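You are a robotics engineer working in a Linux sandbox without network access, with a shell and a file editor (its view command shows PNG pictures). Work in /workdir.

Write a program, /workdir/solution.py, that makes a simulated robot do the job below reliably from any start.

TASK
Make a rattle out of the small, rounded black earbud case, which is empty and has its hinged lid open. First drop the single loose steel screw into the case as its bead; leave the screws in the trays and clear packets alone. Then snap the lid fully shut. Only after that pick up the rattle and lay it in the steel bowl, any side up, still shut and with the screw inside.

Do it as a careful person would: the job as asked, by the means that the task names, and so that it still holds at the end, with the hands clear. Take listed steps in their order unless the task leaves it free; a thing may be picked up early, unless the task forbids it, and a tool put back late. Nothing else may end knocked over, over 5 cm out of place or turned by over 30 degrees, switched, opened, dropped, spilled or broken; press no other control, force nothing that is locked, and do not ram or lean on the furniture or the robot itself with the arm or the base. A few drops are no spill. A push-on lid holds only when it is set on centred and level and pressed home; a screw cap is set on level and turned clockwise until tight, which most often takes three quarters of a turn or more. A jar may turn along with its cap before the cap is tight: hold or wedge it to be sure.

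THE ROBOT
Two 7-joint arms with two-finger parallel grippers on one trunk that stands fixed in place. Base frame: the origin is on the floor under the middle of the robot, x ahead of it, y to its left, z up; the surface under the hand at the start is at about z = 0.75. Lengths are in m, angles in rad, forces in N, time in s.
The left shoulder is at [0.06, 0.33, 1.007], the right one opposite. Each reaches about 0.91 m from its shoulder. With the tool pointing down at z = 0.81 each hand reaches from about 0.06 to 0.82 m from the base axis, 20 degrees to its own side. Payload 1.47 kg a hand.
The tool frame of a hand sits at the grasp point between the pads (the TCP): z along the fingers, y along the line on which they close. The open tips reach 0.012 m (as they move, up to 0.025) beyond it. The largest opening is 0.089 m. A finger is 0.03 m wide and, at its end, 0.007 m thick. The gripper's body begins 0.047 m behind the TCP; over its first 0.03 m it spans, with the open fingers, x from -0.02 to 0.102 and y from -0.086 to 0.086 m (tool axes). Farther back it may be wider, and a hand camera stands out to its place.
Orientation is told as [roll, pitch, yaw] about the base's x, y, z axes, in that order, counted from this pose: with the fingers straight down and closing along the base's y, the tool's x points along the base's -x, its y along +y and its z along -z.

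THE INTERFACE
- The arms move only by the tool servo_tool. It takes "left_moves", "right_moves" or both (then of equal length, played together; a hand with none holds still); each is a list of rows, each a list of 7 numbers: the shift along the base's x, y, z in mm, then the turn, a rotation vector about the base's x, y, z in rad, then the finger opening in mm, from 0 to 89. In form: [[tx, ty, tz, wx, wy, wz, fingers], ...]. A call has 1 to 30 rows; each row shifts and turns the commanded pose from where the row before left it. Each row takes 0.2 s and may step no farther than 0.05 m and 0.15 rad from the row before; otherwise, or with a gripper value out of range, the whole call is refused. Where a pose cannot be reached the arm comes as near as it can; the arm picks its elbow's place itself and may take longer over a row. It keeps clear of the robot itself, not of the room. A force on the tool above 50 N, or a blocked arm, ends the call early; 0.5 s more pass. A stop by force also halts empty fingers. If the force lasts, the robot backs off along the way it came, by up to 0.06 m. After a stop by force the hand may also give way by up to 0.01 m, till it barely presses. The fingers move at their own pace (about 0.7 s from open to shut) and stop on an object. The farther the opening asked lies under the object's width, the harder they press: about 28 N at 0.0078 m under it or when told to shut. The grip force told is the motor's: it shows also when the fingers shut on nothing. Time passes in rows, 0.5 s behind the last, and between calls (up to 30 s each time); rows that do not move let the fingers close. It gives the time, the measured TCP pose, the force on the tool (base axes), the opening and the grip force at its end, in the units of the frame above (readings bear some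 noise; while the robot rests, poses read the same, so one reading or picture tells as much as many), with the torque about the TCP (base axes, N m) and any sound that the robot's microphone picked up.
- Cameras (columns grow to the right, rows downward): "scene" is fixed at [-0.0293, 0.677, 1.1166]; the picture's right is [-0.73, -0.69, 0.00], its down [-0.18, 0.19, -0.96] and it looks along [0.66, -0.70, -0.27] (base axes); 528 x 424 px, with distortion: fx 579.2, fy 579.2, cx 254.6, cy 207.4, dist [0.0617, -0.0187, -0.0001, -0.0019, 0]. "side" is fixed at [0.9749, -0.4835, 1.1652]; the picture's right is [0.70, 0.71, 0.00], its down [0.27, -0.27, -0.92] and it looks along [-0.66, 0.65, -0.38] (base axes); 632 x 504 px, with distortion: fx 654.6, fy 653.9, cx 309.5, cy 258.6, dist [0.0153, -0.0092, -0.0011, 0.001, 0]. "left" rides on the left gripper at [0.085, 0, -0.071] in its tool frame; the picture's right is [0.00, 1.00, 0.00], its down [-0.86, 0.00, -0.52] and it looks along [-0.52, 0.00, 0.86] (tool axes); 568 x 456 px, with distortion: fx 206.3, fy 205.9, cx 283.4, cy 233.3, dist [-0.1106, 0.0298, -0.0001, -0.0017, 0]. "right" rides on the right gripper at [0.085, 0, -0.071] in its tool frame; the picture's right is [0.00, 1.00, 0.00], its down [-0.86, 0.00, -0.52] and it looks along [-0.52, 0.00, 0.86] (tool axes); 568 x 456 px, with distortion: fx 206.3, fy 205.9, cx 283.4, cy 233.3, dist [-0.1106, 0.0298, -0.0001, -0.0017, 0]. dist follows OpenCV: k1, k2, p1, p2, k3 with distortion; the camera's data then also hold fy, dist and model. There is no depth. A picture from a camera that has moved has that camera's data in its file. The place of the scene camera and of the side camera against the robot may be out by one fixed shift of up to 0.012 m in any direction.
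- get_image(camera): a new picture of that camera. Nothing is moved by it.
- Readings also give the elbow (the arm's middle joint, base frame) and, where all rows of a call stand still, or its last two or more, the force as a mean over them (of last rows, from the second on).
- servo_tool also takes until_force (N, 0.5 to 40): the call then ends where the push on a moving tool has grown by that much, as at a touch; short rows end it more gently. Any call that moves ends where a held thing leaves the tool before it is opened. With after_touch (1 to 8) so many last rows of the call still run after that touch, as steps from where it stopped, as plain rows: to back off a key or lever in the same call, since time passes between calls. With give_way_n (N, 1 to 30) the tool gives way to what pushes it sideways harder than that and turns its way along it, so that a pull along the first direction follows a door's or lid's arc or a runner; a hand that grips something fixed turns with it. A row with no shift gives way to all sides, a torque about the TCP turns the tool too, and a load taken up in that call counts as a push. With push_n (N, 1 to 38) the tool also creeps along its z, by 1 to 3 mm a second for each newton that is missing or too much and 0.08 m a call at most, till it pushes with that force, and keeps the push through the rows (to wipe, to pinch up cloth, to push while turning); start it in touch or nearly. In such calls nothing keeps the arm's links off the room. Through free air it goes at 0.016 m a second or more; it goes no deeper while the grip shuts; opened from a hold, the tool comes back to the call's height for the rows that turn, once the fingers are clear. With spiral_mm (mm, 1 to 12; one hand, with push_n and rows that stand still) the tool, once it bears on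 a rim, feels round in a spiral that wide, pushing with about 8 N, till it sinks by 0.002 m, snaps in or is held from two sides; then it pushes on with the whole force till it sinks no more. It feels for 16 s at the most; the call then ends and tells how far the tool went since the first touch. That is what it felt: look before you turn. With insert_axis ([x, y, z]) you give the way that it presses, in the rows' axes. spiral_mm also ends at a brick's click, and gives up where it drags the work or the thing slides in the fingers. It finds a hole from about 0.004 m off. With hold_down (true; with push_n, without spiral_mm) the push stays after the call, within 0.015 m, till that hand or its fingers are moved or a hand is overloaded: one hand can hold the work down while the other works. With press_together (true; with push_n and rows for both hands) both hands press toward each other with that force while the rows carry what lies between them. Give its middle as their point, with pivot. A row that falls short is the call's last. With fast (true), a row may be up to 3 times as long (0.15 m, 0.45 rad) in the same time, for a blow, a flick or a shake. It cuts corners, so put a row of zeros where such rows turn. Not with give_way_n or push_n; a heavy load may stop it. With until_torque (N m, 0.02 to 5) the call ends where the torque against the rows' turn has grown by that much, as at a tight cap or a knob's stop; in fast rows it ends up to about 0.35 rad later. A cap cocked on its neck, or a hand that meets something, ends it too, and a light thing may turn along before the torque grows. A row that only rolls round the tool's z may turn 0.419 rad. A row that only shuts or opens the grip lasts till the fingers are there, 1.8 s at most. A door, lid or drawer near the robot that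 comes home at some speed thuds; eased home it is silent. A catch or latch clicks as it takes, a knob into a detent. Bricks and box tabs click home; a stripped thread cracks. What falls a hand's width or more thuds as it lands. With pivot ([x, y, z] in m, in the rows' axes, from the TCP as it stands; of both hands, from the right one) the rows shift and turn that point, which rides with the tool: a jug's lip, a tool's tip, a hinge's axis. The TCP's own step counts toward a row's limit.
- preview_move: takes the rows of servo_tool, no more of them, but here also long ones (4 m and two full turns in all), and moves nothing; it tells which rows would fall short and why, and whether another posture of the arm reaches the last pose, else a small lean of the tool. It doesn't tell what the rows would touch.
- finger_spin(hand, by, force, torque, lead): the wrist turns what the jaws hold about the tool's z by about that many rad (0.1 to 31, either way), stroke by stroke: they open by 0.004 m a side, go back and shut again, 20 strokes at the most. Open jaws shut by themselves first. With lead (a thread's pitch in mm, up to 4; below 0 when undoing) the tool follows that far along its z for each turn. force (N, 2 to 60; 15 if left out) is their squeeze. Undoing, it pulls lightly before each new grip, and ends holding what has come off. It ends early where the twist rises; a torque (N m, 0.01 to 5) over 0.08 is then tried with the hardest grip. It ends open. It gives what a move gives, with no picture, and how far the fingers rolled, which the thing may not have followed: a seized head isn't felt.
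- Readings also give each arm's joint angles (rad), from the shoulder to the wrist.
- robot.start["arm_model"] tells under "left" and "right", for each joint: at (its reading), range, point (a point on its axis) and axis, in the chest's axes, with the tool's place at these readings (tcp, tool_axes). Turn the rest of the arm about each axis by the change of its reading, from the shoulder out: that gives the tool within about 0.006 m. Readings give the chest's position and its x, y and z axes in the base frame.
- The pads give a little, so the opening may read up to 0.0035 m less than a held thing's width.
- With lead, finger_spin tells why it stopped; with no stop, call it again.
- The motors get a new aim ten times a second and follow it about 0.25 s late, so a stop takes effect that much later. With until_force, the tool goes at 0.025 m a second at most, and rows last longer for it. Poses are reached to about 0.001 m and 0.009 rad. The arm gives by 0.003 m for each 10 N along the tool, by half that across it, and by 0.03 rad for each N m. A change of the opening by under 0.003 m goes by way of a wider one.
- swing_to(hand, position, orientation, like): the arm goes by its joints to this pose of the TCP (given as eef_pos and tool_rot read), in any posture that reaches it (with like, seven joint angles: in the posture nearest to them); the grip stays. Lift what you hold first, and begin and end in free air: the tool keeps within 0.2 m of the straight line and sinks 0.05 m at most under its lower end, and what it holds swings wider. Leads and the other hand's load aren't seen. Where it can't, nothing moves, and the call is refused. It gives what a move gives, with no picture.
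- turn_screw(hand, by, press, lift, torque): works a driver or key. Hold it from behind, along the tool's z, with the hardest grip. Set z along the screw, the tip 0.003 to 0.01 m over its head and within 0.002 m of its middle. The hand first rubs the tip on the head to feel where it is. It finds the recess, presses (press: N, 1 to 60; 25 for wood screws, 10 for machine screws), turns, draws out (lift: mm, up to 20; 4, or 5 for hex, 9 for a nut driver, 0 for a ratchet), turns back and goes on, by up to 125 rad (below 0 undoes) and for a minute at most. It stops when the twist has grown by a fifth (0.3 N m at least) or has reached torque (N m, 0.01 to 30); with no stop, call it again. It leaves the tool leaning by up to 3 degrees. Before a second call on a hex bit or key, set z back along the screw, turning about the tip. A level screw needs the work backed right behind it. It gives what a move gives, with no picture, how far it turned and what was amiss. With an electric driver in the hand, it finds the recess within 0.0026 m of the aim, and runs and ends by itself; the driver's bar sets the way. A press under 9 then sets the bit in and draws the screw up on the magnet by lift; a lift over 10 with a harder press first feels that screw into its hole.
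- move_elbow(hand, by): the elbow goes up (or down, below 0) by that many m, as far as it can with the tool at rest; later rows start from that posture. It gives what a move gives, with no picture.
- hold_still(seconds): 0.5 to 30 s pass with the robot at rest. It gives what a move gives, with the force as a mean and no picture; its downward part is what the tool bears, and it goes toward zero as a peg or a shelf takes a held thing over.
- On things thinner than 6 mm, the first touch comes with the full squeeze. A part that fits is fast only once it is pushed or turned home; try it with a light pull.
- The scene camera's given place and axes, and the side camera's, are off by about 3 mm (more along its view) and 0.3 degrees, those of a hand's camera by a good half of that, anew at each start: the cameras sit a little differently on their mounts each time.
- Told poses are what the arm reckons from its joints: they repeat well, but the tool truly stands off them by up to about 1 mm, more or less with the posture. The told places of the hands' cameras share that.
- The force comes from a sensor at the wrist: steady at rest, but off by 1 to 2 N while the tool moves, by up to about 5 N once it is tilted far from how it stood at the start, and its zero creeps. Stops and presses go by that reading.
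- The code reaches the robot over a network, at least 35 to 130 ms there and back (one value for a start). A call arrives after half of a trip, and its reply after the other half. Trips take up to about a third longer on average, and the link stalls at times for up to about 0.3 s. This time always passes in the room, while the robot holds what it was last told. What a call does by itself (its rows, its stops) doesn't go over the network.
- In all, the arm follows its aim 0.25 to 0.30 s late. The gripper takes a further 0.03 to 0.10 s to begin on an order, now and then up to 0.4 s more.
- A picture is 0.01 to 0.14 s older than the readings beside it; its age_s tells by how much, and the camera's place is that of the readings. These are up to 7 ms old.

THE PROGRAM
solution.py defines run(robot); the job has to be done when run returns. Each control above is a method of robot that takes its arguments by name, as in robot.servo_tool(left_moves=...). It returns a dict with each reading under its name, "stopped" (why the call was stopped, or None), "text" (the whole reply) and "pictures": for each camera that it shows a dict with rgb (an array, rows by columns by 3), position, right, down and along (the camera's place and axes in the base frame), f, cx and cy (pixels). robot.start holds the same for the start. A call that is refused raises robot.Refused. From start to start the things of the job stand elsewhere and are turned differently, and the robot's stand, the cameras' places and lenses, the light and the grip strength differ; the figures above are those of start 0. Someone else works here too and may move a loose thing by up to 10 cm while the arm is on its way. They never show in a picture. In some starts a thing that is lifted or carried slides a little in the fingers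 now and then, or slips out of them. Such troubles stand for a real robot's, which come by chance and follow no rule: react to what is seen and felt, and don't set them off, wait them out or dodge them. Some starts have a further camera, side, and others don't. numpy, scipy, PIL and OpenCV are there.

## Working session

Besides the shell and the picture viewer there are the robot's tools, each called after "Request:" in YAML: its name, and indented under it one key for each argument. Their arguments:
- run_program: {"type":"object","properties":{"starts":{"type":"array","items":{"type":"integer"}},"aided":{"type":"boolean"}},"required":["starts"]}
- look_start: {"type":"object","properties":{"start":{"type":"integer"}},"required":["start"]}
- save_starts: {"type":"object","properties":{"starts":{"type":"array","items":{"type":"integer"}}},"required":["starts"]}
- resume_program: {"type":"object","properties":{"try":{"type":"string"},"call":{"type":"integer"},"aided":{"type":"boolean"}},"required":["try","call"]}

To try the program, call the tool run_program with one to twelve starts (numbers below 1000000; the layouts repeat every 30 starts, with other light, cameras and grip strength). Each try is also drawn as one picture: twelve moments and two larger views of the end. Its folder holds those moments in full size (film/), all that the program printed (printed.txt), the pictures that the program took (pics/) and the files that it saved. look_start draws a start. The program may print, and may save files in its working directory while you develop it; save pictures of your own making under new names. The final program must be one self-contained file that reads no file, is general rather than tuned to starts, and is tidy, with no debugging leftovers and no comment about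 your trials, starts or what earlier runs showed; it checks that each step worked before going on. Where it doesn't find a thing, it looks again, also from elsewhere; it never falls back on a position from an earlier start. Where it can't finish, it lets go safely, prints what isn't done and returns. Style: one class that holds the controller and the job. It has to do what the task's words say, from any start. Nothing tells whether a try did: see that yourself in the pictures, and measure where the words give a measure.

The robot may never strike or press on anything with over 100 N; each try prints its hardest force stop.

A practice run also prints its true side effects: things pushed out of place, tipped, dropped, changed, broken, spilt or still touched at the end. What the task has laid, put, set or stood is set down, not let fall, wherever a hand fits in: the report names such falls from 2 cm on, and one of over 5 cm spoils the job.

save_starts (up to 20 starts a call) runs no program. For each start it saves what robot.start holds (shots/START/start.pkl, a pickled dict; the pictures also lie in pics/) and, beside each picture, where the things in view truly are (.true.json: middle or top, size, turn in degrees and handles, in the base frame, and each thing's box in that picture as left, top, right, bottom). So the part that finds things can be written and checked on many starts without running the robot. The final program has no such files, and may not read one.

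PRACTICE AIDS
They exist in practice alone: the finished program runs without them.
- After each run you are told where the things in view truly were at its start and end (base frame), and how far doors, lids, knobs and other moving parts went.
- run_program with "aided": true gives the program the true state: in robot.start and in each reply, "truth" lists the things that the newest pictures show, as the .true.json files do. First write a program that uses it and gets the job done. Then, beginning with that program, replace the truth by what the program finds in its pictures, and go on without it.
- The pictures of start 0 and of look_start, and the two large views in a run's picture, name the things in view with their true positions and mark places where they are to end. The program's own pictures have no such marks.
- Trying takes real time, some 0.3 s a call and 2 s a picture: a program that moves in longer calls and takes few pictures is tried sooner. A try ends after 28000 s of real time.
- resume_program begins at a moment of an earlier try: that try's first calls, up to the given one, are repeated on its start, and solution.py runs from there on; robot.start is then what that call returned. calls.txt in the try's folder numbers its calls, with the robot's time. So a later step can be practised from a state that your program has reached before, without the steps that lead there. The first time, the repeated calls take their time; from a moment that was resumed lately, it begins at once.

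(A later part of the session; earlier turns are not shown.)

View /workdir/runs/026_start2082/film.png

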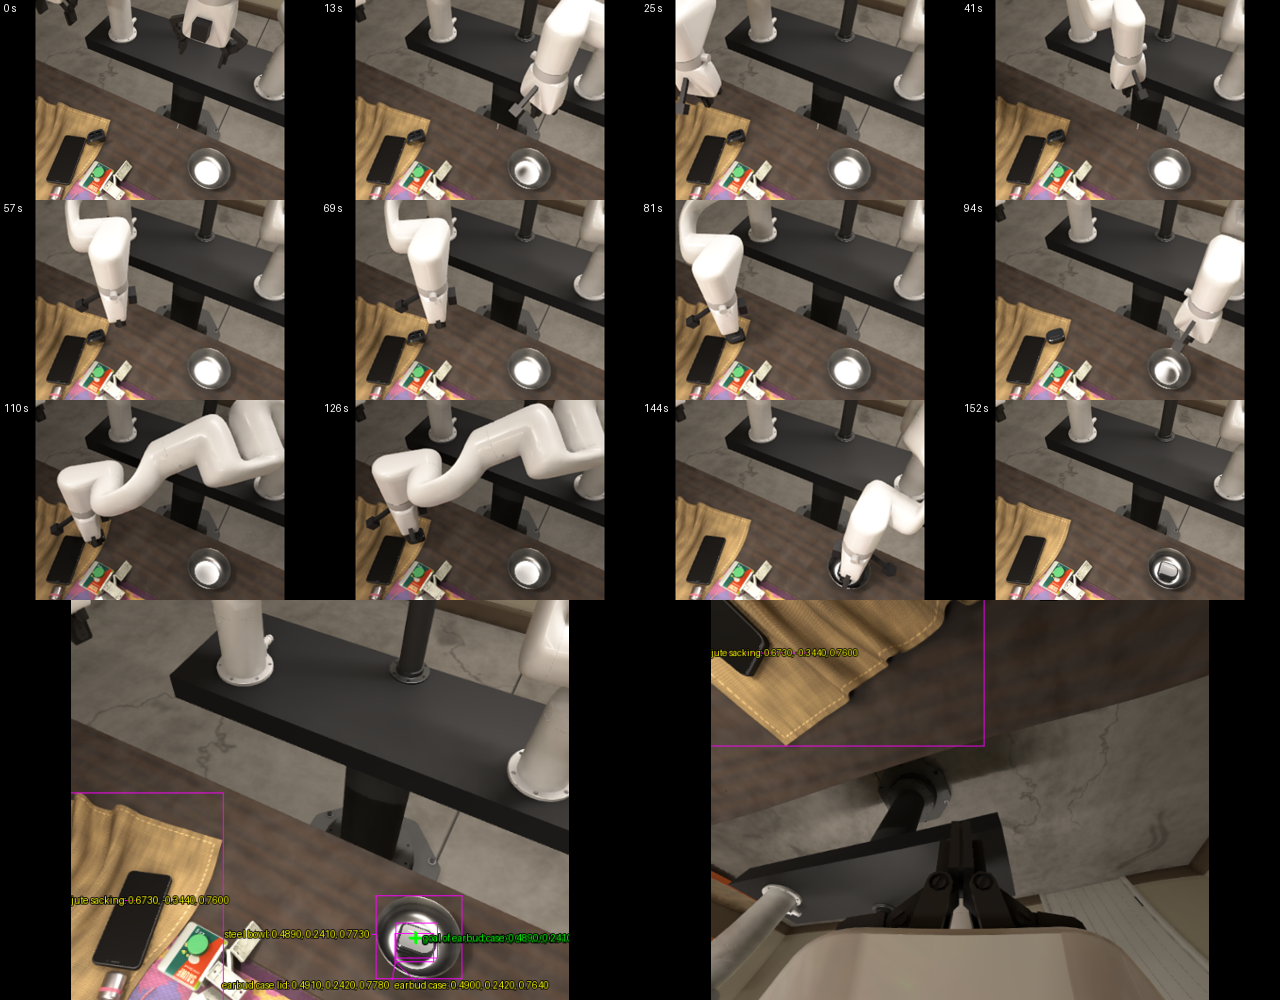

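Request:
run_program:
  starts: [3020,3051,3082,3113,3144,3175,3206,3237,3268,3299]

```text
start 3020: the program ran to its end; ended at 133 s after 72 calls; force stops 0; side effects: none; picture: runs/027_start3020/film.png
truly, at the start (base frame, m): screw middle [0.574, 0.039, 0.752], turned 132.0 degrees; earbud case middle [0.599, -0.117, 0.76], turned -42.0 degrees; earbud case lid middle [0.62, -0.094, 0.789], turned to 100.0 degrees (shut 0.0, open 100.0); steel bowl middle [0.495, 0.221, 0.773], turned 4.0 degrees; blanking plate middle [0.654, 0.024, 0.768], turned 180.0 degrees; blanking plate middle [0.718, 0.035, 0.782], turned -97.0 degrees; blanking plate middle [0.703, 0.027, 0.766], turned 37.0 degrees; blanking plate middle [0.706, 0.0, 0.765], turned -180.0 degrees; green bottle cap middle [0.691, -0.038, 0.762], turned -90.0 degrees; blanking plate middle [0.742, 0.039, 0.764], turned -97.0 degrees; fennel sachet middle [0.705, -0.039, 0.754], its own corners [[0.664, -0.004, 0.754], [0.664, -0.074, 0.754], [0.745, -0.074, 0.754], [0.745, -0.004, 0.754]], 100% lying open
truly, at the end (base frame, m): screw middle [0.508, 0.163, 0.765], turned -161.0 degrees; earbud case middle [0.502, 0.172, 0.764], turned 108.0 degrees; earbud case lid middle [0.503, 0.172, 0.778], turned to -0.0 degrees (shut 0.0, open 100.0); steel bowl middle [0.503, 0.171, 0.773], turned 3.0 degrees; jute sacking middle [0.723, -0.344, 0.76], its own corners [[0.52, -0.113, 0.753], [0.619, -0.646, 0.752], [0.949, -0.586, 0.754], [0.846, -0.077, 0.754]], 70% lying open; clear wrapper middle [0.734, 0.425, 0.754], its own corners [[0.763, 0.368, 0.752], [0.78, 0.467, 0.752], [0.71, 0.483, 0.755], [0.685, 0.386, 0.752]], 98% lying open
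truly, parts that move: earbud case lid turns from 0 (shut) to 100 (open) degrees: 100 at the start, -0 to 100 on the way, -0 at the end
The rattle lies shut in the bowl.

start 3051: the program ran to its end; ended at 140 s after 80 calls; force stops 0; side effects: none; picture: runs/027_start3051/film.png
truly, at the start (base frame, m): screw middle [0.391, -0.136, 0.752], turned 41.0 degrees; earbud case middle [0.499, -0.117, 0.76], turned -42.0 degrees; earbud case lid middle [0.52, -0.094, 0.789], turned to 100.0 degrees (shut 0.0, open 100.0); steel bowl middle [0.424, 0.299, 0.773], turned 180.0 degrees; blanking plate middle [0.554, 0.024, 0.768], turned 180.0 degrees; blanking plate middle [0.618, 0.035, 0.782], turned -97.0 degrees; blanking plate middle [0.603, 0.027, 0.766], turned 37.0 degrees; black phone middle [0.599, -0.149, 0.759], turned -71.0 degrees; blanking plate middle [0.606, 0.0, 0.765], turned -180.0 degrees; blanking plate middle [0.642, 0.039, 0.764], turned -97.0 degrees; green bottle cap middle [0.591, -0.038, 0.762], turned -90.0 degrees; jute sacking middle [0.624, -0.344, 0.76], its own corners [[0.422, -0.115, 0.753], [0.519, -0.646, 0.752], [0.849, -0.586, 0.754], [0.746, -0.077, 0.754]], 70% lying open; fennel sachet middle [0.605, -0.039, 0.754], its own corners [[0.564, -0.004, 0.754], [0.564, -0.074, 0.754], [0.645, -0.074, 0.754], [0.645, -0.004, 0.754]], 100% lying open; blanking plate middle [0.676, 0.011, 0.774], turned 152.0 degrees; socket insert middle [0.671, 0.022, 0.76], turned 7.0 degrees; piano switch rocker middle [0.729, 0.223, 0.771], turned to 0.0 degrees (shut 0.0, open 10.0)
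truly, at the end (base frame, m): screw middle [0.398, 0.233, 0.765], turned 175.0 degrees; earbud case middle [0.395, 0.239, 0.764], turned 93.0 degrees; earbud case lid middle [0.396, 0.239, 0.778], turned to -0.0 degrees (shut 0.0, open 100.0); steel bowl middle [0.394, 0.237, 0.773], turned 168.0 degrees; jute sacking middle [0.623, -0.344, 0.76], its own corners [[0.421, -0.113, 0.753], [0.519, -0.646, 0.752], [0.849, -0.586, 0.754], [0.746, -0.077, 0.754]], 70% lying open; clear wrapper middle [0.634, 0.425, 0.754], its own corners [[0.663, 0.368, 0.752], [0.68, 0.467, 0.752], [0.61, 0.483, 0.755], [0.585, 0.386, 0.752]], 98% lying open; green card scrap middle [0.61, 0.534, 0.753], its own corners [[0.581, 0.55, 0.753], [0.616, 0.501, 0.753], [0.639, 0.518, 0.752], [0.604, 0.566, 0.754]], 100% lying open; black phone middle [0.6, -0.15, 0.759], turned -71.0 degrees
truly, parts that move: earbud case lid turns from 0 (shut) to 100 (open) degrees: 100 at the start, -0 to 100 on the way, -0 at the end; piano switch rocker turns from 0 (shut) to 10 (open) degrees: 0 at the start, 0 to 0 on the way, 0 at the end
The rattle lies shut in the bowl.

start 3082: the program ran to its end; ended at 135 s after 72 calls; force stops 0; side effects: none; picture: runs/027_start3082/film.png
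truly, at the start (base frame, m): screw middle [0.561, 0.021, 0.752], turned 179.0 degrees; earbud case middle [0.599, -0.117, 0.76], turned -42.0 degrees; earbud case lid middle [0.62, -0.094, 0.789], turned to 100.0 degrees (shut 0.0, open 100.0); steel bowl middle [0.479, 0.311, 0.773], turned 64.0 degrees; blanking plate middle [0.654, 0.024, 0.768], turned 180.0 degrees; blanking plate middle [0.718, 0.035, 0.782], turned -97.0 degrees; blanking plate middle [0.703, 0.027, 0.766], turned 37.0 degrees; black phone middle [0.699, -0.149, 0.759], turned -71.0 degrees; blanking plate middle [0.706, 0.0, 0.765], turned -180.0 degrees
truly, at the end (base frame, m): screw middle [0.484, 0.306, 0.765], turned -175.0 degrees; earbud case middle [0.479, 0.312, 0.764], turned 105.0 degrees; earbud case lid middle [0.48, 0.313, 0.779], turned to 0.0 degrees (shut 0.0, open 100.0); steel bowl middle [0.479, 0.311, 0.773], turned 64.0 degrees; jute sacking middle [0.723, -0.344, 0.76], its own corners [[0.52, -0.113, 0.753], [0.619, -0.646, 0.752], [0.949, -0.586, 0.754], [0.846, -0.077, 0.754]], 70% lying open; green card scrap middle [0.71, 0.534, 0.753], its own corners [[0.681, 0.55, 0.753], [0.716, 0.501, 0.753], [0.739, 0.518, 0.752], [0.704, 0.566, 0.754]], 100% lying open; clear wrapper middle [0.734, 0.425, 0.754], its own corners [[0.763, 0.368, 0.752], [0.78, 0.467, 0.752], [0.71, 0.483, 0.755], [0.685, 0.386, 0.752]], 98% lying open
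truly, parts that move: earbud case lid turns from 0 (shut) to 100 (open) degrees: 100 at the start, -0 to 100 on the way, 0 at the end; piano switch rocker turns from 0 (shut) to 10 (open) degrees: 0 at the start, 0 to 0 on the way, 0 at the end
The rattle lies shut in the bowl.

start 3113: the program ran to its end; ended at 131 s after 72 calls; force stops 0; side effects: none; picture: runs/027_start3113/film.png
truly, at the start (base frame, m): screw middle [0.364, 0.206, 0.752], turned 84.0 degrees; earbud case middle [0.499, -0.067, 0.76], turned -42.0 degrees; earbud case lid middle [0.52, -0.044, 0.789], turned to 100.0 degrees (shut 0.0, open 100.0); steel bowl middle [0.509, 0.224, 0.773], turned -22.0 degrees; black phone middle [0.599, -0.099, 0.759], turned -71.0 degrees; blanking plate middle [0.554, 0.074, 0.768], turned 180.0 degrees; green bottle cap middle [0.591, 0.012, 0.762], turned -90.0 degrees; blanking plate middle [0.618, 0.085, 0.782], turned -97.0 degrees; blanking plate middle [0.603, 0.077, 0.766], turned 37.0 degrees; jute sacking middle [0.624, -0.294, 0.76], its own corners [[0.422, -0.065, 0.753], [0.519, -0.596, 0.752], [0.849, -0.536, 0.754], [0.746, -0.027, 0.754]], 70% lying open; fennel sachet middle [0.605, 0.011, 0.754], its own corners [[0.564, 0.046, 0.754], [0.564, -0.024, 0.754], [0.645, -0.024, 0.754], [0.645, 0.046, 0.754]], 100% lying open; blanking plate middle [0.606, 0.05, 0.765], turned -180.0 degrees; blanking plate middle [0.642, 0.089, 0.764], turned -97.0 degrees; small oil bottle middle [0.703, -0.054, 0.765], turned 111.0 degrees; blanking plate middle [0.676, 0.061, 0.774], turned 152.0 degrees; oil bottle cap middle [0.724, -0.045, 0.766], turned 111.0 degrees
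truly, at the end (base frame, m): screw middle [0.516, 0.214, 0.765], turned -179.0 degrees; earbud case middle [0.512, 0.224, 0.764], turned 89.0 degrees; earbud case lid middle [0.513, 0.224, 0.778], turned to -0.0 degrees (shut 0.0, open 100.0); steel bowl middle [0.509, 0.224, 0.773], turned -22.0 degrees; clear wrapper middle [0.634, 0.475, 0.754], its own corners [[0.663, 0.418, 0.752], [0.68, 0.517, 0.752], [0.61, 0.533, 0.755], [0.585, 0.436, 0.752]], 98% lying open; jute sacking middle [0.624, -0.294, 0.76], its own corners [[0.421, -0.063, 0.753], [0.519, -0.596, 0.752], [0.849, -0.536, 0.754], [0.746, -0.027, 0.754]], 70% lying open; green card scrap middle [0.61, 0.584, 0.753], its own corners [[0.581, 0.6, 0.753], [0.616, 0.551, 0.753], [0.639, 0.568, 0.752], [0.604, 0.616, 0.754]], 100% lying open
truly, parts that move: earbud case lid turns from 0 (shut) to 100 (open) degrees: 100 at the start, -0 to 100 on the way, -0 at the end; piano switch rocker turns from 0 (shut) to 10 (open) degrees: 0 at the start, 0 to 0 on the way, 0 at the end
The rattle lies shut in the bowl.

start 3144: the program ran to its end; ended at 130 s after 72 calls; force stops 0; side effects: none; picture: runs/027_start3144/film.png
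truly, at the start (base frame, m): screw middle [0.409, 0.035, 0.752], turned -110.0 degrees; earbud case middle [0.499, -0.117, 0.76], turned -42.0 degrees; earbud case lid middle [0.52, -0.094, 0.789], turned to 100.0 degrees (shut 0.0, open 100.0); steel bowl middle [0.412, 0.298, 0.773], turned -179.0 degrees; blanking plate middle [0.554, 0.024, 0.768], turned 180.0 degrees; blanking plate middle [0.618, 0.035, 0.782], turned -97.0 degrees; blanking plate middle [0.603, 0.027, 0.766], turned 37.0 degrees; blanking plate middle [0.606, 0.0, 0.765], turned -180.0 degrees; blanking plate middle [0.642, 0.039, 0.764], turned -97.0 degrees; green bottle cap middle [0.591, -0.038, 0.762], turned -90.0 degrees; black phone middle [0.599, -0.149, 0.759], turned -71.0 degrees; fennel sachet middle [0.605, -0.039, 0.754], its own corners [[0.564, -0.004, 0.754], [0.564, -0.074, 0.754], [0.645, -0.074, 0.754], [0.645, -0.004, 0.754]], 100% lying open; blanking plate middle [0.676, 0.011, 0.774], turned 152.0 degrees; socket insert middle [0.671, 0.022, 0.76], turned 7.0 degrees; jute sacking middle [0.624, -0.344, 0.76], its own corners [[0.422, -0.115, 0.753], [0.519, -0.646, 0.752], [0.849, -0.586, 0.754], [0.746, -0.077, 0.754]], 70% lying open; piano switch rocker middle [0.729, 0.223, 0.771], turned to 0.0 degrees (shut 0.0, open 10.0)
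truly, at the end (base frame, m): screw middle [0.414, 0.292, 0.765], turned 16.0 degrees; earbud case middle [0.413, 0.3, 0.764], turned 101.0 degrees; earbud case lid middle [0.414, 0.3, 0.778], turned to -0.0 degrees (shut 0.0, open 100.0); steel bowl middle [0.412, 0.298, 0.773], turned -179.0 degrees; jute sacking middle [0.623, -0.344, 0.76], its own corners [[0.42, -0.112, 0.753], [0.519, -0.646, 0.752], [0.849, -0.586, 0.754], [0.746, -0.077, 0.754]], 70% lying open; clear wrapper middle [0.634, 0.425, 0.754], its own corners [[0.663, 0.368, 0.752], [0.68, 0.467, 0.752], [0.61, 0.483, 0.755], [0.585, 0.386, 0.752]], 98% lying open; green card scrap middle [0.61, 0.534, 0.753], its own corners [[0.581, 0.55, 0.753], [0.616, 0.501, 0.753], [0.639, 0.518, 0.752], [0.604, 0.566, 0.754]], 100% lying open; black phone middle [0.6, -0.15, 0.759], turned -71.0 degrees
truly, parts that move: earbud case lid turns from 0 (shut) to 100 (open) degrees: 100 at the start, -0 to 100 on the way, -0 at the end; piano switch rocker turns from 0 (shut) to 10 (open) degrees: 0 at the start, 0 to 0 on the way, 0 at the end
The rattle lies shut in the bowl.

start 3175: the program ran to its end; ended at 136 s after 74 calls; force stops 0; side effects: none; picture: runs/027_start3175/film.png
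truly, at the start (base frame, m): screw middle [0.4, 0.044, 0.752], turned -52.0 degrees; earbud case middle [0.549, -0.117, 0.76], turned -42.0 degrees; earbud case lid middle [0.57, -0.094, 0.789], turned to 100.0 degrees (shut 0.0, open 100.0); steel bowl middle [0.458, 0.249, 0.773], turned 10.0 degrees; blanking plate middle [0.604, 0.024, 0.768], turned 180.0 degrees; blanking plate middle [0.668, 0.035, 0.782], turned -97.0 degrees; blanking plate middle [0.653, 0.027, 0.766], turned 37.0 degrees; blanking plate middle [0.656, 0.0, 0.765], turned -180.0 degrees; green bottle cap middle [0.641, -0.038, 0.762], turned -90.0 degrees; blanking plate middle [0.692, 0.039, 0.764], turned -97.0 degrees; black phone middle [0.649, -0.149, 0.759], turned -71.0 degrees; fennel sachet middle [0.655, -0.039, 0.754], its own corners [[0.614, -0.004, 0.754], [0.614, -0.074, 0.754], [0.695, -0.074, 0.754], [0.695, -0.004, 0.754]], 100% lying open; blanking plate middle [0.726, 0.011, 0.774], turned 152.0 degrees; socket insert middle [0.721, 0.022, 0.76], turned 7.0 degrees; jute sacking middle [0.674, -0.344, 0.76], its own corners [[0.472, -0.115, 0.753], [0.569, -0.646, 0.752], [0.899, -0.586, 0.754], [0.796, -0.077, 0.754]], 70% lying open; piano switch rocker middle [0.779, 0.223, 0.771], turned to 0.0 degrees (shut 0.0, open 10.0)
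truly, at the end (base frame, m): screw middle [0.461, 0.243, 0.765], turned 2.0 degrees; earbud case middle [0.459, 0.249, 0.764], turned 98.0 degrees; earbud case lid middle [0.46, 0.249, 0.778], turned to -0.0 degrees (shut 0.0, open 100.0); steel bowl middle [0.458, 0.249, 0.773], turned 10.0 degrees; jute sacking middle [0.674, -0.344, 0.76], its own corners [[0.471, -0.113, 0.753], [0.569, -0.646, 0.752], [0.899, -0.586, 0.754], [0.796, -0.077, 0.754]], 70% lying open
truly, parts that move: earbud case lid turns from 0 (shut) to 100 (open) degrees: 100 at the start, -0 to 100 on the way, -0 at the end; piano switch rocker turns from 0 (shut) to 10 (open) degrees: 0 at the start, 0 to 0 on the way, 0 at the end
The rattle lies shut in the bowl.

start 3206: the program ran to its end; ended at 128 s after 72 calls; force stops 0; side effects: none; picture: runs/027_start3206/film.png
truly, at the start (base frame, m): screw middle [0.54, -0.033, 0.752], turned 125.0 degrees; earbud case middle [0.599, -0.117, 0.76], turned -42.0 degrees; earbud case lid middle [0.62, -0.094, 0.789], turned to 100.0 degrees (shut 0.0, open 100.0); steel bowl middle [0.598, 0.29, 0.773], turned -110.0 degrees; blanking plate middle [0.654, 0.024, 0.768], turned 180.0 degrees; black phone middle [0.699, -0.149, 0.759], turned -71.0 degrees; blanking plate middle [0.718, 0.035, 0.782], turned -97.0 degrees; blanking plate middle [0.703, 0.027, 0.766], turned 37.0 degrees; green bottle cap middle [0.691, -0.038, 0.762], turned -90.0 degrees; blanking plate middle [0.706, 0.0, 0.765], turned -180.0 degrees; jute sacking middle [0.724, -0.344, 0.76], its own corners [[0.522, -0.115, 0.753], [0.619, -0.646, 0.752], [0.949, -0.586, 0.754], [0.846, -0.077, 0.754]], 70% lying open; fennel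 sachet middle [0.705, -0.039, 0.754], its own corners [[0.664, -0.004, 0.754], [0.664, -0.074, 0.754], [0.745, -0.074, 0.754], [0.745, -0.004, 0.754]], 100% lying open; blanking plate middle [0.742, 0.039, 0.764], turned -97.0 degrees; small oil bottle middle [0.803, -0.104, 0.765], turned 111.0 degrees; blanking plate middle [0.776, 0.011, 0.774], turned 152.0 degrees; socket insert middle [0.771, 0.022, 0.76], turned 7.0 degrees
truly, at the end (base frame, m): screw middle [0.601, 0.28, 0.765], turned -176.0 degrees; earbud case middle [0.599, 0.292, 0.764], turned 90.0 degrees; earbud case lid middle [0.599, 0.292, 0.778], turned to -0.0 degrees (shut 0.0, open 100.0); steel bowl middle [0.598, 0.29, 0.773], turned -110.0 degrees; jute sacking middle [0.723, -0.344, 0.76], its own corners [[0.521, -0.112, 0.753], [0.619, -0.646, 0.752], [0.949, -0.586, 0.754], [0.846, -0.077, 0.754]], 70% lying open
truly, parts that move: earbud case lid turns from 0 (shut) to 100 (open) degrees: 100 at the start, -0 to 100 on the way, -0 at the end; piano switch rocker turns from 0 (shut) to 10 (open) degrees: 0 at the start, 0 to 0 on the way, 0 at the end
The rattle lies shut in the bowl.

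start 3237: the program ran to its end; ended at 131 s after 69 calls; force stops 0; side effects: none; picture: runs/027_start3237/film.png
truly, at the start (base frame, m): screw middle [0.587, 0.026, 0.752], turned 3.0 degrees; earbud case middle [0.549, -0.067, 0.76], turned -42.0 degrees; earbud case lid middle [0.57, -0.044, 0.789], turned to 100.0 degrees (shut 0.0, open 100.0); steel bowl middle [0.449, 0.124, 0.773], turned 129.0 degrees; blanking plate middle [0.668, 0.085, 0.782], turned -97.0 degrees; blanking plate middle [0.604, 0.074, 0.768], turned 180.0 degrees; blanking plate middle [0.653, 0.077, 0.766], turned 37.0 degrees; blanking plate middle [0.692, 0.089, 0.764], turned -97.0 degrees; piano switch rocker middle [0.779, 0.273, 0.771], turned to 0.0 degrees (shut 0.0, open 10.0); blanking plate middle [0.656, 0.05, 0.765], turned -180.0 degrees; clear switch sleeve middle [0.774, 0.292, 0.761], its own corners [[0.81, 0.241, 0.762], [0.778, 0.356, 0.759], [0.739, 0.346, 0.759], [0.769, 0.229, 0.762]], 83% lying open; wrapped piano switch middle [0.779, 0.273, 0.761], turned 105.0 degrees; wrapped screw packet middle [0.766, 0.324, 0.757], its own corners [[0.784, 0.308, 0.757], [0.775, 0.346, 0.756], [0.747, 0.339, 0.757], [0.757, 0.301, 0.757]], 100% lying open; blanking plate middle [0.726, 0.061, 0.774], turned 152.0 degrees; socket insert middle [0.721, 0.072, 0.76], turned 7.0 degrees; green bottle cap middle [0.641, 0.012, 0.762], turned -90.0 degrees
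truly, at the end (base frame, m): screw middle [0.453, 0.111, 0.765], turned 32.0 degrees; earbud case middle [0.448, 0.124, 0.764], turned 117.0 degrees; earbud case lid middle [0.449, 0.124, 0.778], turned to -0.0 degrees (shut 0.0, open 100.0); steel bowl middle [0.449, 0.124, 0.773], turned 129.0 degrees; clear wrapper middle [0.684, 0.475, 0.754], its own corners [[0.713, 0.418, 0.752], [0.73, 0.517, 0.752], [0.66, 0.533, 0.755], [0.635, 0.436, 0.752]], 98% lying open; jute sacking middle [0.674, -0.294, 0.76], its own corners [[0.471, -0.063, 0.753], [0.569, -0.596, 0.752], [0.899, -0.536, 0.754], [0.796, -0.027, 0.754]], 70% lying open; green card scrap middle [0.66, 0.584, 0.753], its own corners [[0.631, 0.6, 0.753], [0.666, 0.551, 0.753], [0.689, 0.568, 0.752], [0.654, 0.616, 0.754]], 100% lying open
truly, parts that move: earbud case lid turns from 0 (shut) to 100 (open) degrees: 100 at the start, -0 to 100 on the way, -0 at the end; piano switch rocker turns from 0 (shut) to 10 (open) degrees: 0 at the start, 0 to 0 on the way, 0 at the end
The rattle lies shut in the bowl.

start 3268: the program ran to its end; ended at 129 s after 74 calls; force stops 0; side effects: none; picture: runs/027_start3268/film.png
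truly, at the start (base frame, m): screw middle [0.522, 0.189, 0.752], turned 36.0 degrees; earbud case middle [0.499, -0.117, 0.76], turned -42.0 degrees; earbud case lid middle [0.52, -0.094, 0.789], turned to 100.0 degrees (shut 0.0, open 100.0); steel bowl middle [0.506, 0.3, 0.773], turned -99.0 degrees; black phone middle [0.599, -0.149, 0.759], turned -71.0 degrees; jute sacking middle [0.624, -0.344, 0.76], its own corners [[0.422, -0.115, 0.753], [0.519, -0.646, 0.752], [0.849, -0.586, 0.754], [0.746, -0.077, 0.754]], 70% lying open; blanking plate middle [0.554, 0.024, 0.768], turned 180.0 degrees; blanking plate middle [0.618, 0.035, 0.782], turned -97.0 degrees; blanking plate middle [0.603, 0.027, 0.766], turned 37.0 degrees; blanking plate middle [0.642, 0.039, 0.764], turned -97.0 degrees; piano switch rocker middle [0.729, 0.223, 0.771], turned to 0.0 degrees (shut 0.0, open 10.0); blanking plate middle [0.606, 0.0, 0.765], turned -180.0 degrees; green bottle cap middle [0.591, -0.038, 0.762], turned -90.0 degrees; packed screw middle [0.712, 0.274, 0.755], turned -76.0 degrees; clear switch sleeve middle [0.724, 0.242, 0.761], its own corners [[0.76, 0.191, 0.762], [0.728, 0.306, 0.759], [0.689, 0.296, 0.759], [0.719, 0.179, 0.762]], 83% lying open; wrapped screw packet middle [0.716, 0.274, 0.757], its own corners [[0.734, 0.258, 0.757], [0.725, 0.296, 0.756], [0.697, 0.289, 0.757], [0.707, 0.252, 0.757]], 100% lying open
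truly, at the end (base frame, m): screw middle [0.509, 0.286, 0.765], turned 161.0 degrees; earbud case middle [0.506, 0.299, 0.764], turned 88.0 degrees; earbud case lid middle [0.507, 0.299, 0.778], turned to -0.0 degrees (shut 0.0, open 100.0); steel bowl middle [0.506, 0.3, 0.773], turned -99.0 degrees; jute sacking middle [0.623, -0.344, 0.76], its own corners [[0.42, -0.112, 0.753], [0.519, -0.646, 0.752], [0.849, -0.586, 0.754], [0.746, -0.077, 0.754]], 70% lying open; clear wrapper middle [0.634, 0.425, 0.754], its own corners [[0.663, 0.368, 0.752], [0.68, 0.467, 0.752], [0.61, 0.483, 0.755], [0.585, 0.386, 0.752]], 98% lying open; green card scrap middle [0.61, 0.534, 0.753], its own corners [[0.581, 0.55, 0.753], [0.616, 0.501, 0.753], [0.639, 0.518, 0.752], [0.604, 0.566, 0.754]], 100% lying open; black phone middle [0.6, -0.15, 0.759], turned -70.0 degrees
truly, parts that move: earbud case lid turns from 0 (shut) to 100 (open) degrees: 100 at the start, -0 to 100 on the way, -0 at the end; piano switch rocker turns from 0 (shut) to 10 (open) degrees: 0 at the start, 0 to 0 on the way, 0 at the end
The rattle lies shut in the bowl.

start 3299: the program ran to its end; ended at 186 s after 116 calls; force stops 1, the hardest at 50 N; side effects: parts bowl was pushed out of place; picture: runs/027_start3299/film.png
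truly, at the start (base frame, m): screw middle [0.467, 0.059, 0.752], turned -114.0 degrees; earbud case middle [0.499, -0.167, 0.76], turned -42.0 degrees; earbud case lid middle [0.52, -0.144, 0.789], turned to 100.0 degrees (shut 0.0, open 100.0); steel bowl middle [0.498, 0.156, 0.773], turned 17.0 degrees; blanking plate middle [0.554, -0.026, 0.768], turned 180.0 degrees; blanking plate middle [0.618, -0.015, 0.782], turned -97.0 degrees; blanking plate middle [0.603, -0.023, 0.766], turned 37.0 degrees; blanking plate middle [0.606, -0.05, 0.765], turned -180.0 degrees; blanking plate middle [0.642, -0.011, 0.764], turned -97.0 degrees; green bottle cap middle [0.591, -0.088, 0.762], turned -90.0 degrees; black phone middle [0.599, -0.199, 0.759], turned -71.0 degrees; blanking plate middle [0.676, -0.039, 0.774], turned 152.0 degrees; socket insert middle [0.671, -0.028, 0.76], turned 7.0 degrees; fennel sachet middle [0.605, -0.089, 0.754], its own corners [[0.564, -0.054, 0.754], [0.564, -0.124, 0.754], [0.645, -0.124, 0.754], [0.645, -0.054, 0.754]], 100% lying open; jute sacking middle [0.624, -0.394, 0.76], its own corners [[0.422, -0.165, 0.753], [0.518, -0.696, 0.752], [0.849, -0.636, 0.754], [0.746, -0.127, 0.754]], 70% lying open; piano switch rocker middle [0.729, 0.173, 0.771], turned to 0.0 degrees (shut 0.0, open 10.0)
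truly, at the end (base frame, m): screw middle [0.433, 0.142, 0.765], turned 14.0 degrees; earbud case middle [0.434, 0.153, 0.764], turned 102.0 degrees; earbud case lid middle [0.435, 0.153, 0.778], turned to -0.0 degrees (shut 0.0, open 100.0); steel bowl middle [0.433, 0.149, 0.773], turned 35.0 degrees; green card scrap middle [0.61, 0.484, 0.753], its own corners [[0.581, 0.5, 0.753], [0.616, 0.451, 0.753], [0.639, 0.468, 0.752], [0.604, 0.516, 0.754]], 100% lying open; jute sacking middle [0.623, -0.394, 0.76], its own corners [[0.421, -0.163, 0.753], [0.518, -0.696, 0.752], [0.849, -0.636, 0.754], [0.746, -0.127, 0.754]], 70% lying open; clear wrapper middle [0.634, 0.375, 0.754], its own corners [[0.663, 0.318, 0.752], [0.68, 0.417, 0.752], [0.61, 0.433, 0.755], [0.585, 0.336, 0.752]], 98% lying open; black phone middle [0.6, -0.2, 0.759], turned -71.0 degrees; clear wrapper middle [0.698, 0.561, 0.755], its own corners [[0.652, 0.536, 0.752], [0.726, 0.518, 0.764], [0.745, 0.582, 0.752], [0.667, 0.605, 0.754]], 95% lying open
truly, parts that move: earbud case lid turns from 0 (shut) to 100 (open) degrees: 100 at the start, -0 to 100 on the way, -0 at the end; piano switch rocker turns from 0 (shut) to 10 (open) degrees: 0 at the start, 0 to 0 on the way, 0 at the end
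The screw did not come up with the fingers.
The screw did not come up with the fingers.
The screw did not come up with the fingers.
The screw did not come up with the fingers.
The rattle lies shut in the bowl.
```

```bash
cd /workdir && cmp final.py solution.py && ls runs/027_start3299 runs/027_start3299/pics runs/027_start3299/film && cat runs/027_start3299/printed.txt && cat runs/027_start3299/calls.txt | cut -c1-260
```

```text
runs/027_start3299:
calls.txt
film
film.png
pics
printed.txt
solution.py

runs/027_start3299/film:
00_0s.png
01_10s.png
02_27s.png
03_42s.png
04_61s.png
05_76s.png
06_93s.png
07_106s.png
08_129s.png
09_145s.png
10_170s.png
11_186s.png

runs/027_start3299/pics:
000_left.json
000_left.png
000_right.json
000_right.png
000_scene.json
000_scene.png
000_side.json
000_side.png
008_left.json
008_left.png
011_left.json
011_left.png
016_right.json
016_right.png
019_right.json
019_right.png
021_right.json
021_right.png
024_right.json
024_right.png
026_right.json
026_right.png
038_right.json
038_right.png
040_right.json
040_right.png
051_right.json
051_right.png
053_right.json
053_right.png
065_right.json
065_right.png
067_right.json
067_right.png
077_right.json
077_right.png
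080_right.json
080_right.png
090_right.json
090_right.png
098_right.json
098_right.png
101_right.json
101_right.png
103_right.json
103_right.png
114_right.json
114_right.png
116_right.json
116_right.png
118_right.json
118_right.png
121_right.json
121_right.png
123_right.json
123_right.png
131_right.json
131_right.png
140_right.json
140_right.png
The screw did not come up with the fingers.
The screw did not come up with the fingers.
The screw did not come up with the fingers.
The screw did not come up with the fingers.
The rattle lies shut in the bowl.
1 3.7 s swing_to
2 5.1 s servo_tool
3 8.9 s swing_to
4 10.3 s servo_tool
5 12.3 s servo_tool
6 12.4 s get_image
7 15.7 s servo_tool
8 15.8 s get_image
9 18.3 s servo_tool
10 20.9 s servo_tool
11 23.7 s servo_tool
12 23.8 s get_image
13 27.3 s servo_tool
14 27.4 s get_image
15 30.3 s servo_tool
16 30.4 s get_image
17 34.3 s servo_tool
18 34.3 s get_image
19 39.1 s servo_tool
20 39.2 s get_image
21 42.0 s servo_tool
22 43.0 s servo_tool
23 46.4 s servo_tool
24 47.4 s servo_tool
25 48.2 s servo_tool
26 49.2 s servo_tool
27 51.0 s servo_tool
28 53.2 s servo_tool
29 53.2 s get_image
30 55.3 s servo_tool
31 55.4 s get_image
32 56.9 s servo_tool
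33 57.9 s servo_tool
34 61.2 s servo_tool
35 62.2 s servo_tool
36 63.0 s servo_tool
37 64.0 s servo_tool
38 65.8 s servo_tool
39 68.0 s servo_tool
40 68.1 s get_image
41 70.4 s servo_tool
42 70.5 s get_image
43 71.9 s servo_tool
44 72.9 s servo_tool
45 76.2 s servo_tool
46 77.3 s servo_tool
47 78.1 s servo_tool
48 79.5 s servo_tool
49 80.5 s servo_tool
50 81.5 s servo_tool
51 83.7 s servo_tool
52 83.8 s get_image
53 85.8 s servo_tool
54 85.9 s get_image
55 87.5 s servo_tool
56 88.5 s servo_tool
57 92.0 s servo_tool
58 92.8 s servo_tool
59 93.7 s servo_tool
60 95.5 s servo_tool
61 97.7 s servo_tool
62 97.8 s get_image
63 99.8 s servo_tool
64 99.8 s get_image
65 101.3 s servo_tool
66 102.3 s servo_tool
67 106.0 s servo_tool
68 106.8 s servo_tool
69 108.0 s servo_tool
70 109.7 s servo_tool
71 114.3 s servo_tool
72 114.4 s get_image
73 118.8 s servo_tool
74 119.8 s servo_tool
75 121.2 s servo_tool
76 122.2 s servo_tool
77 123.6 s servo_tool
78 125.0 s servo_tool
79 125.1 s get_image
80 128.7 s servo_tool
81 128.7 s get_image
82 132.4 s servo_tool
83 132.4 s get_image
84 135.2 s servo_tool
85 137.2 s servo_tool
86 139.6 s servo_tool
87 140.7 s servo_tool
88 141.7 s servo_tool
89 143.3 s servo_tool
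90 144.7 s servo_tool
91 147.1 s servo_tool
92 147.1 s get_image
93 150.1 s servo_tool
94 150.2 s get_image
95 151.2 s servo_tool
96 151.2 s get_image
97 152.5 s servo_tool
98 152.6 s get_image
99 155.1 s servo_tool
100 155.2 s get_image
101 157.9 s servo_tool
102 158.9 s servo_tool
103 161.1 s servo_tool
104 162.8 s servo_tool
105 164.6 s servo_tool
106 169.0 s servo_tool
107 169.1 s get_image
108 170.4 s servo_tool
109 171.2 s servo_tool
110 175.8 s servo_tool
111 176.8 s servo_tool
112 178.3 s servo_tool
113 180.5 s servo_tool
114 180.6 s get_image
115 182.2 s servo_tool
116 185.9 s servo_tool
```

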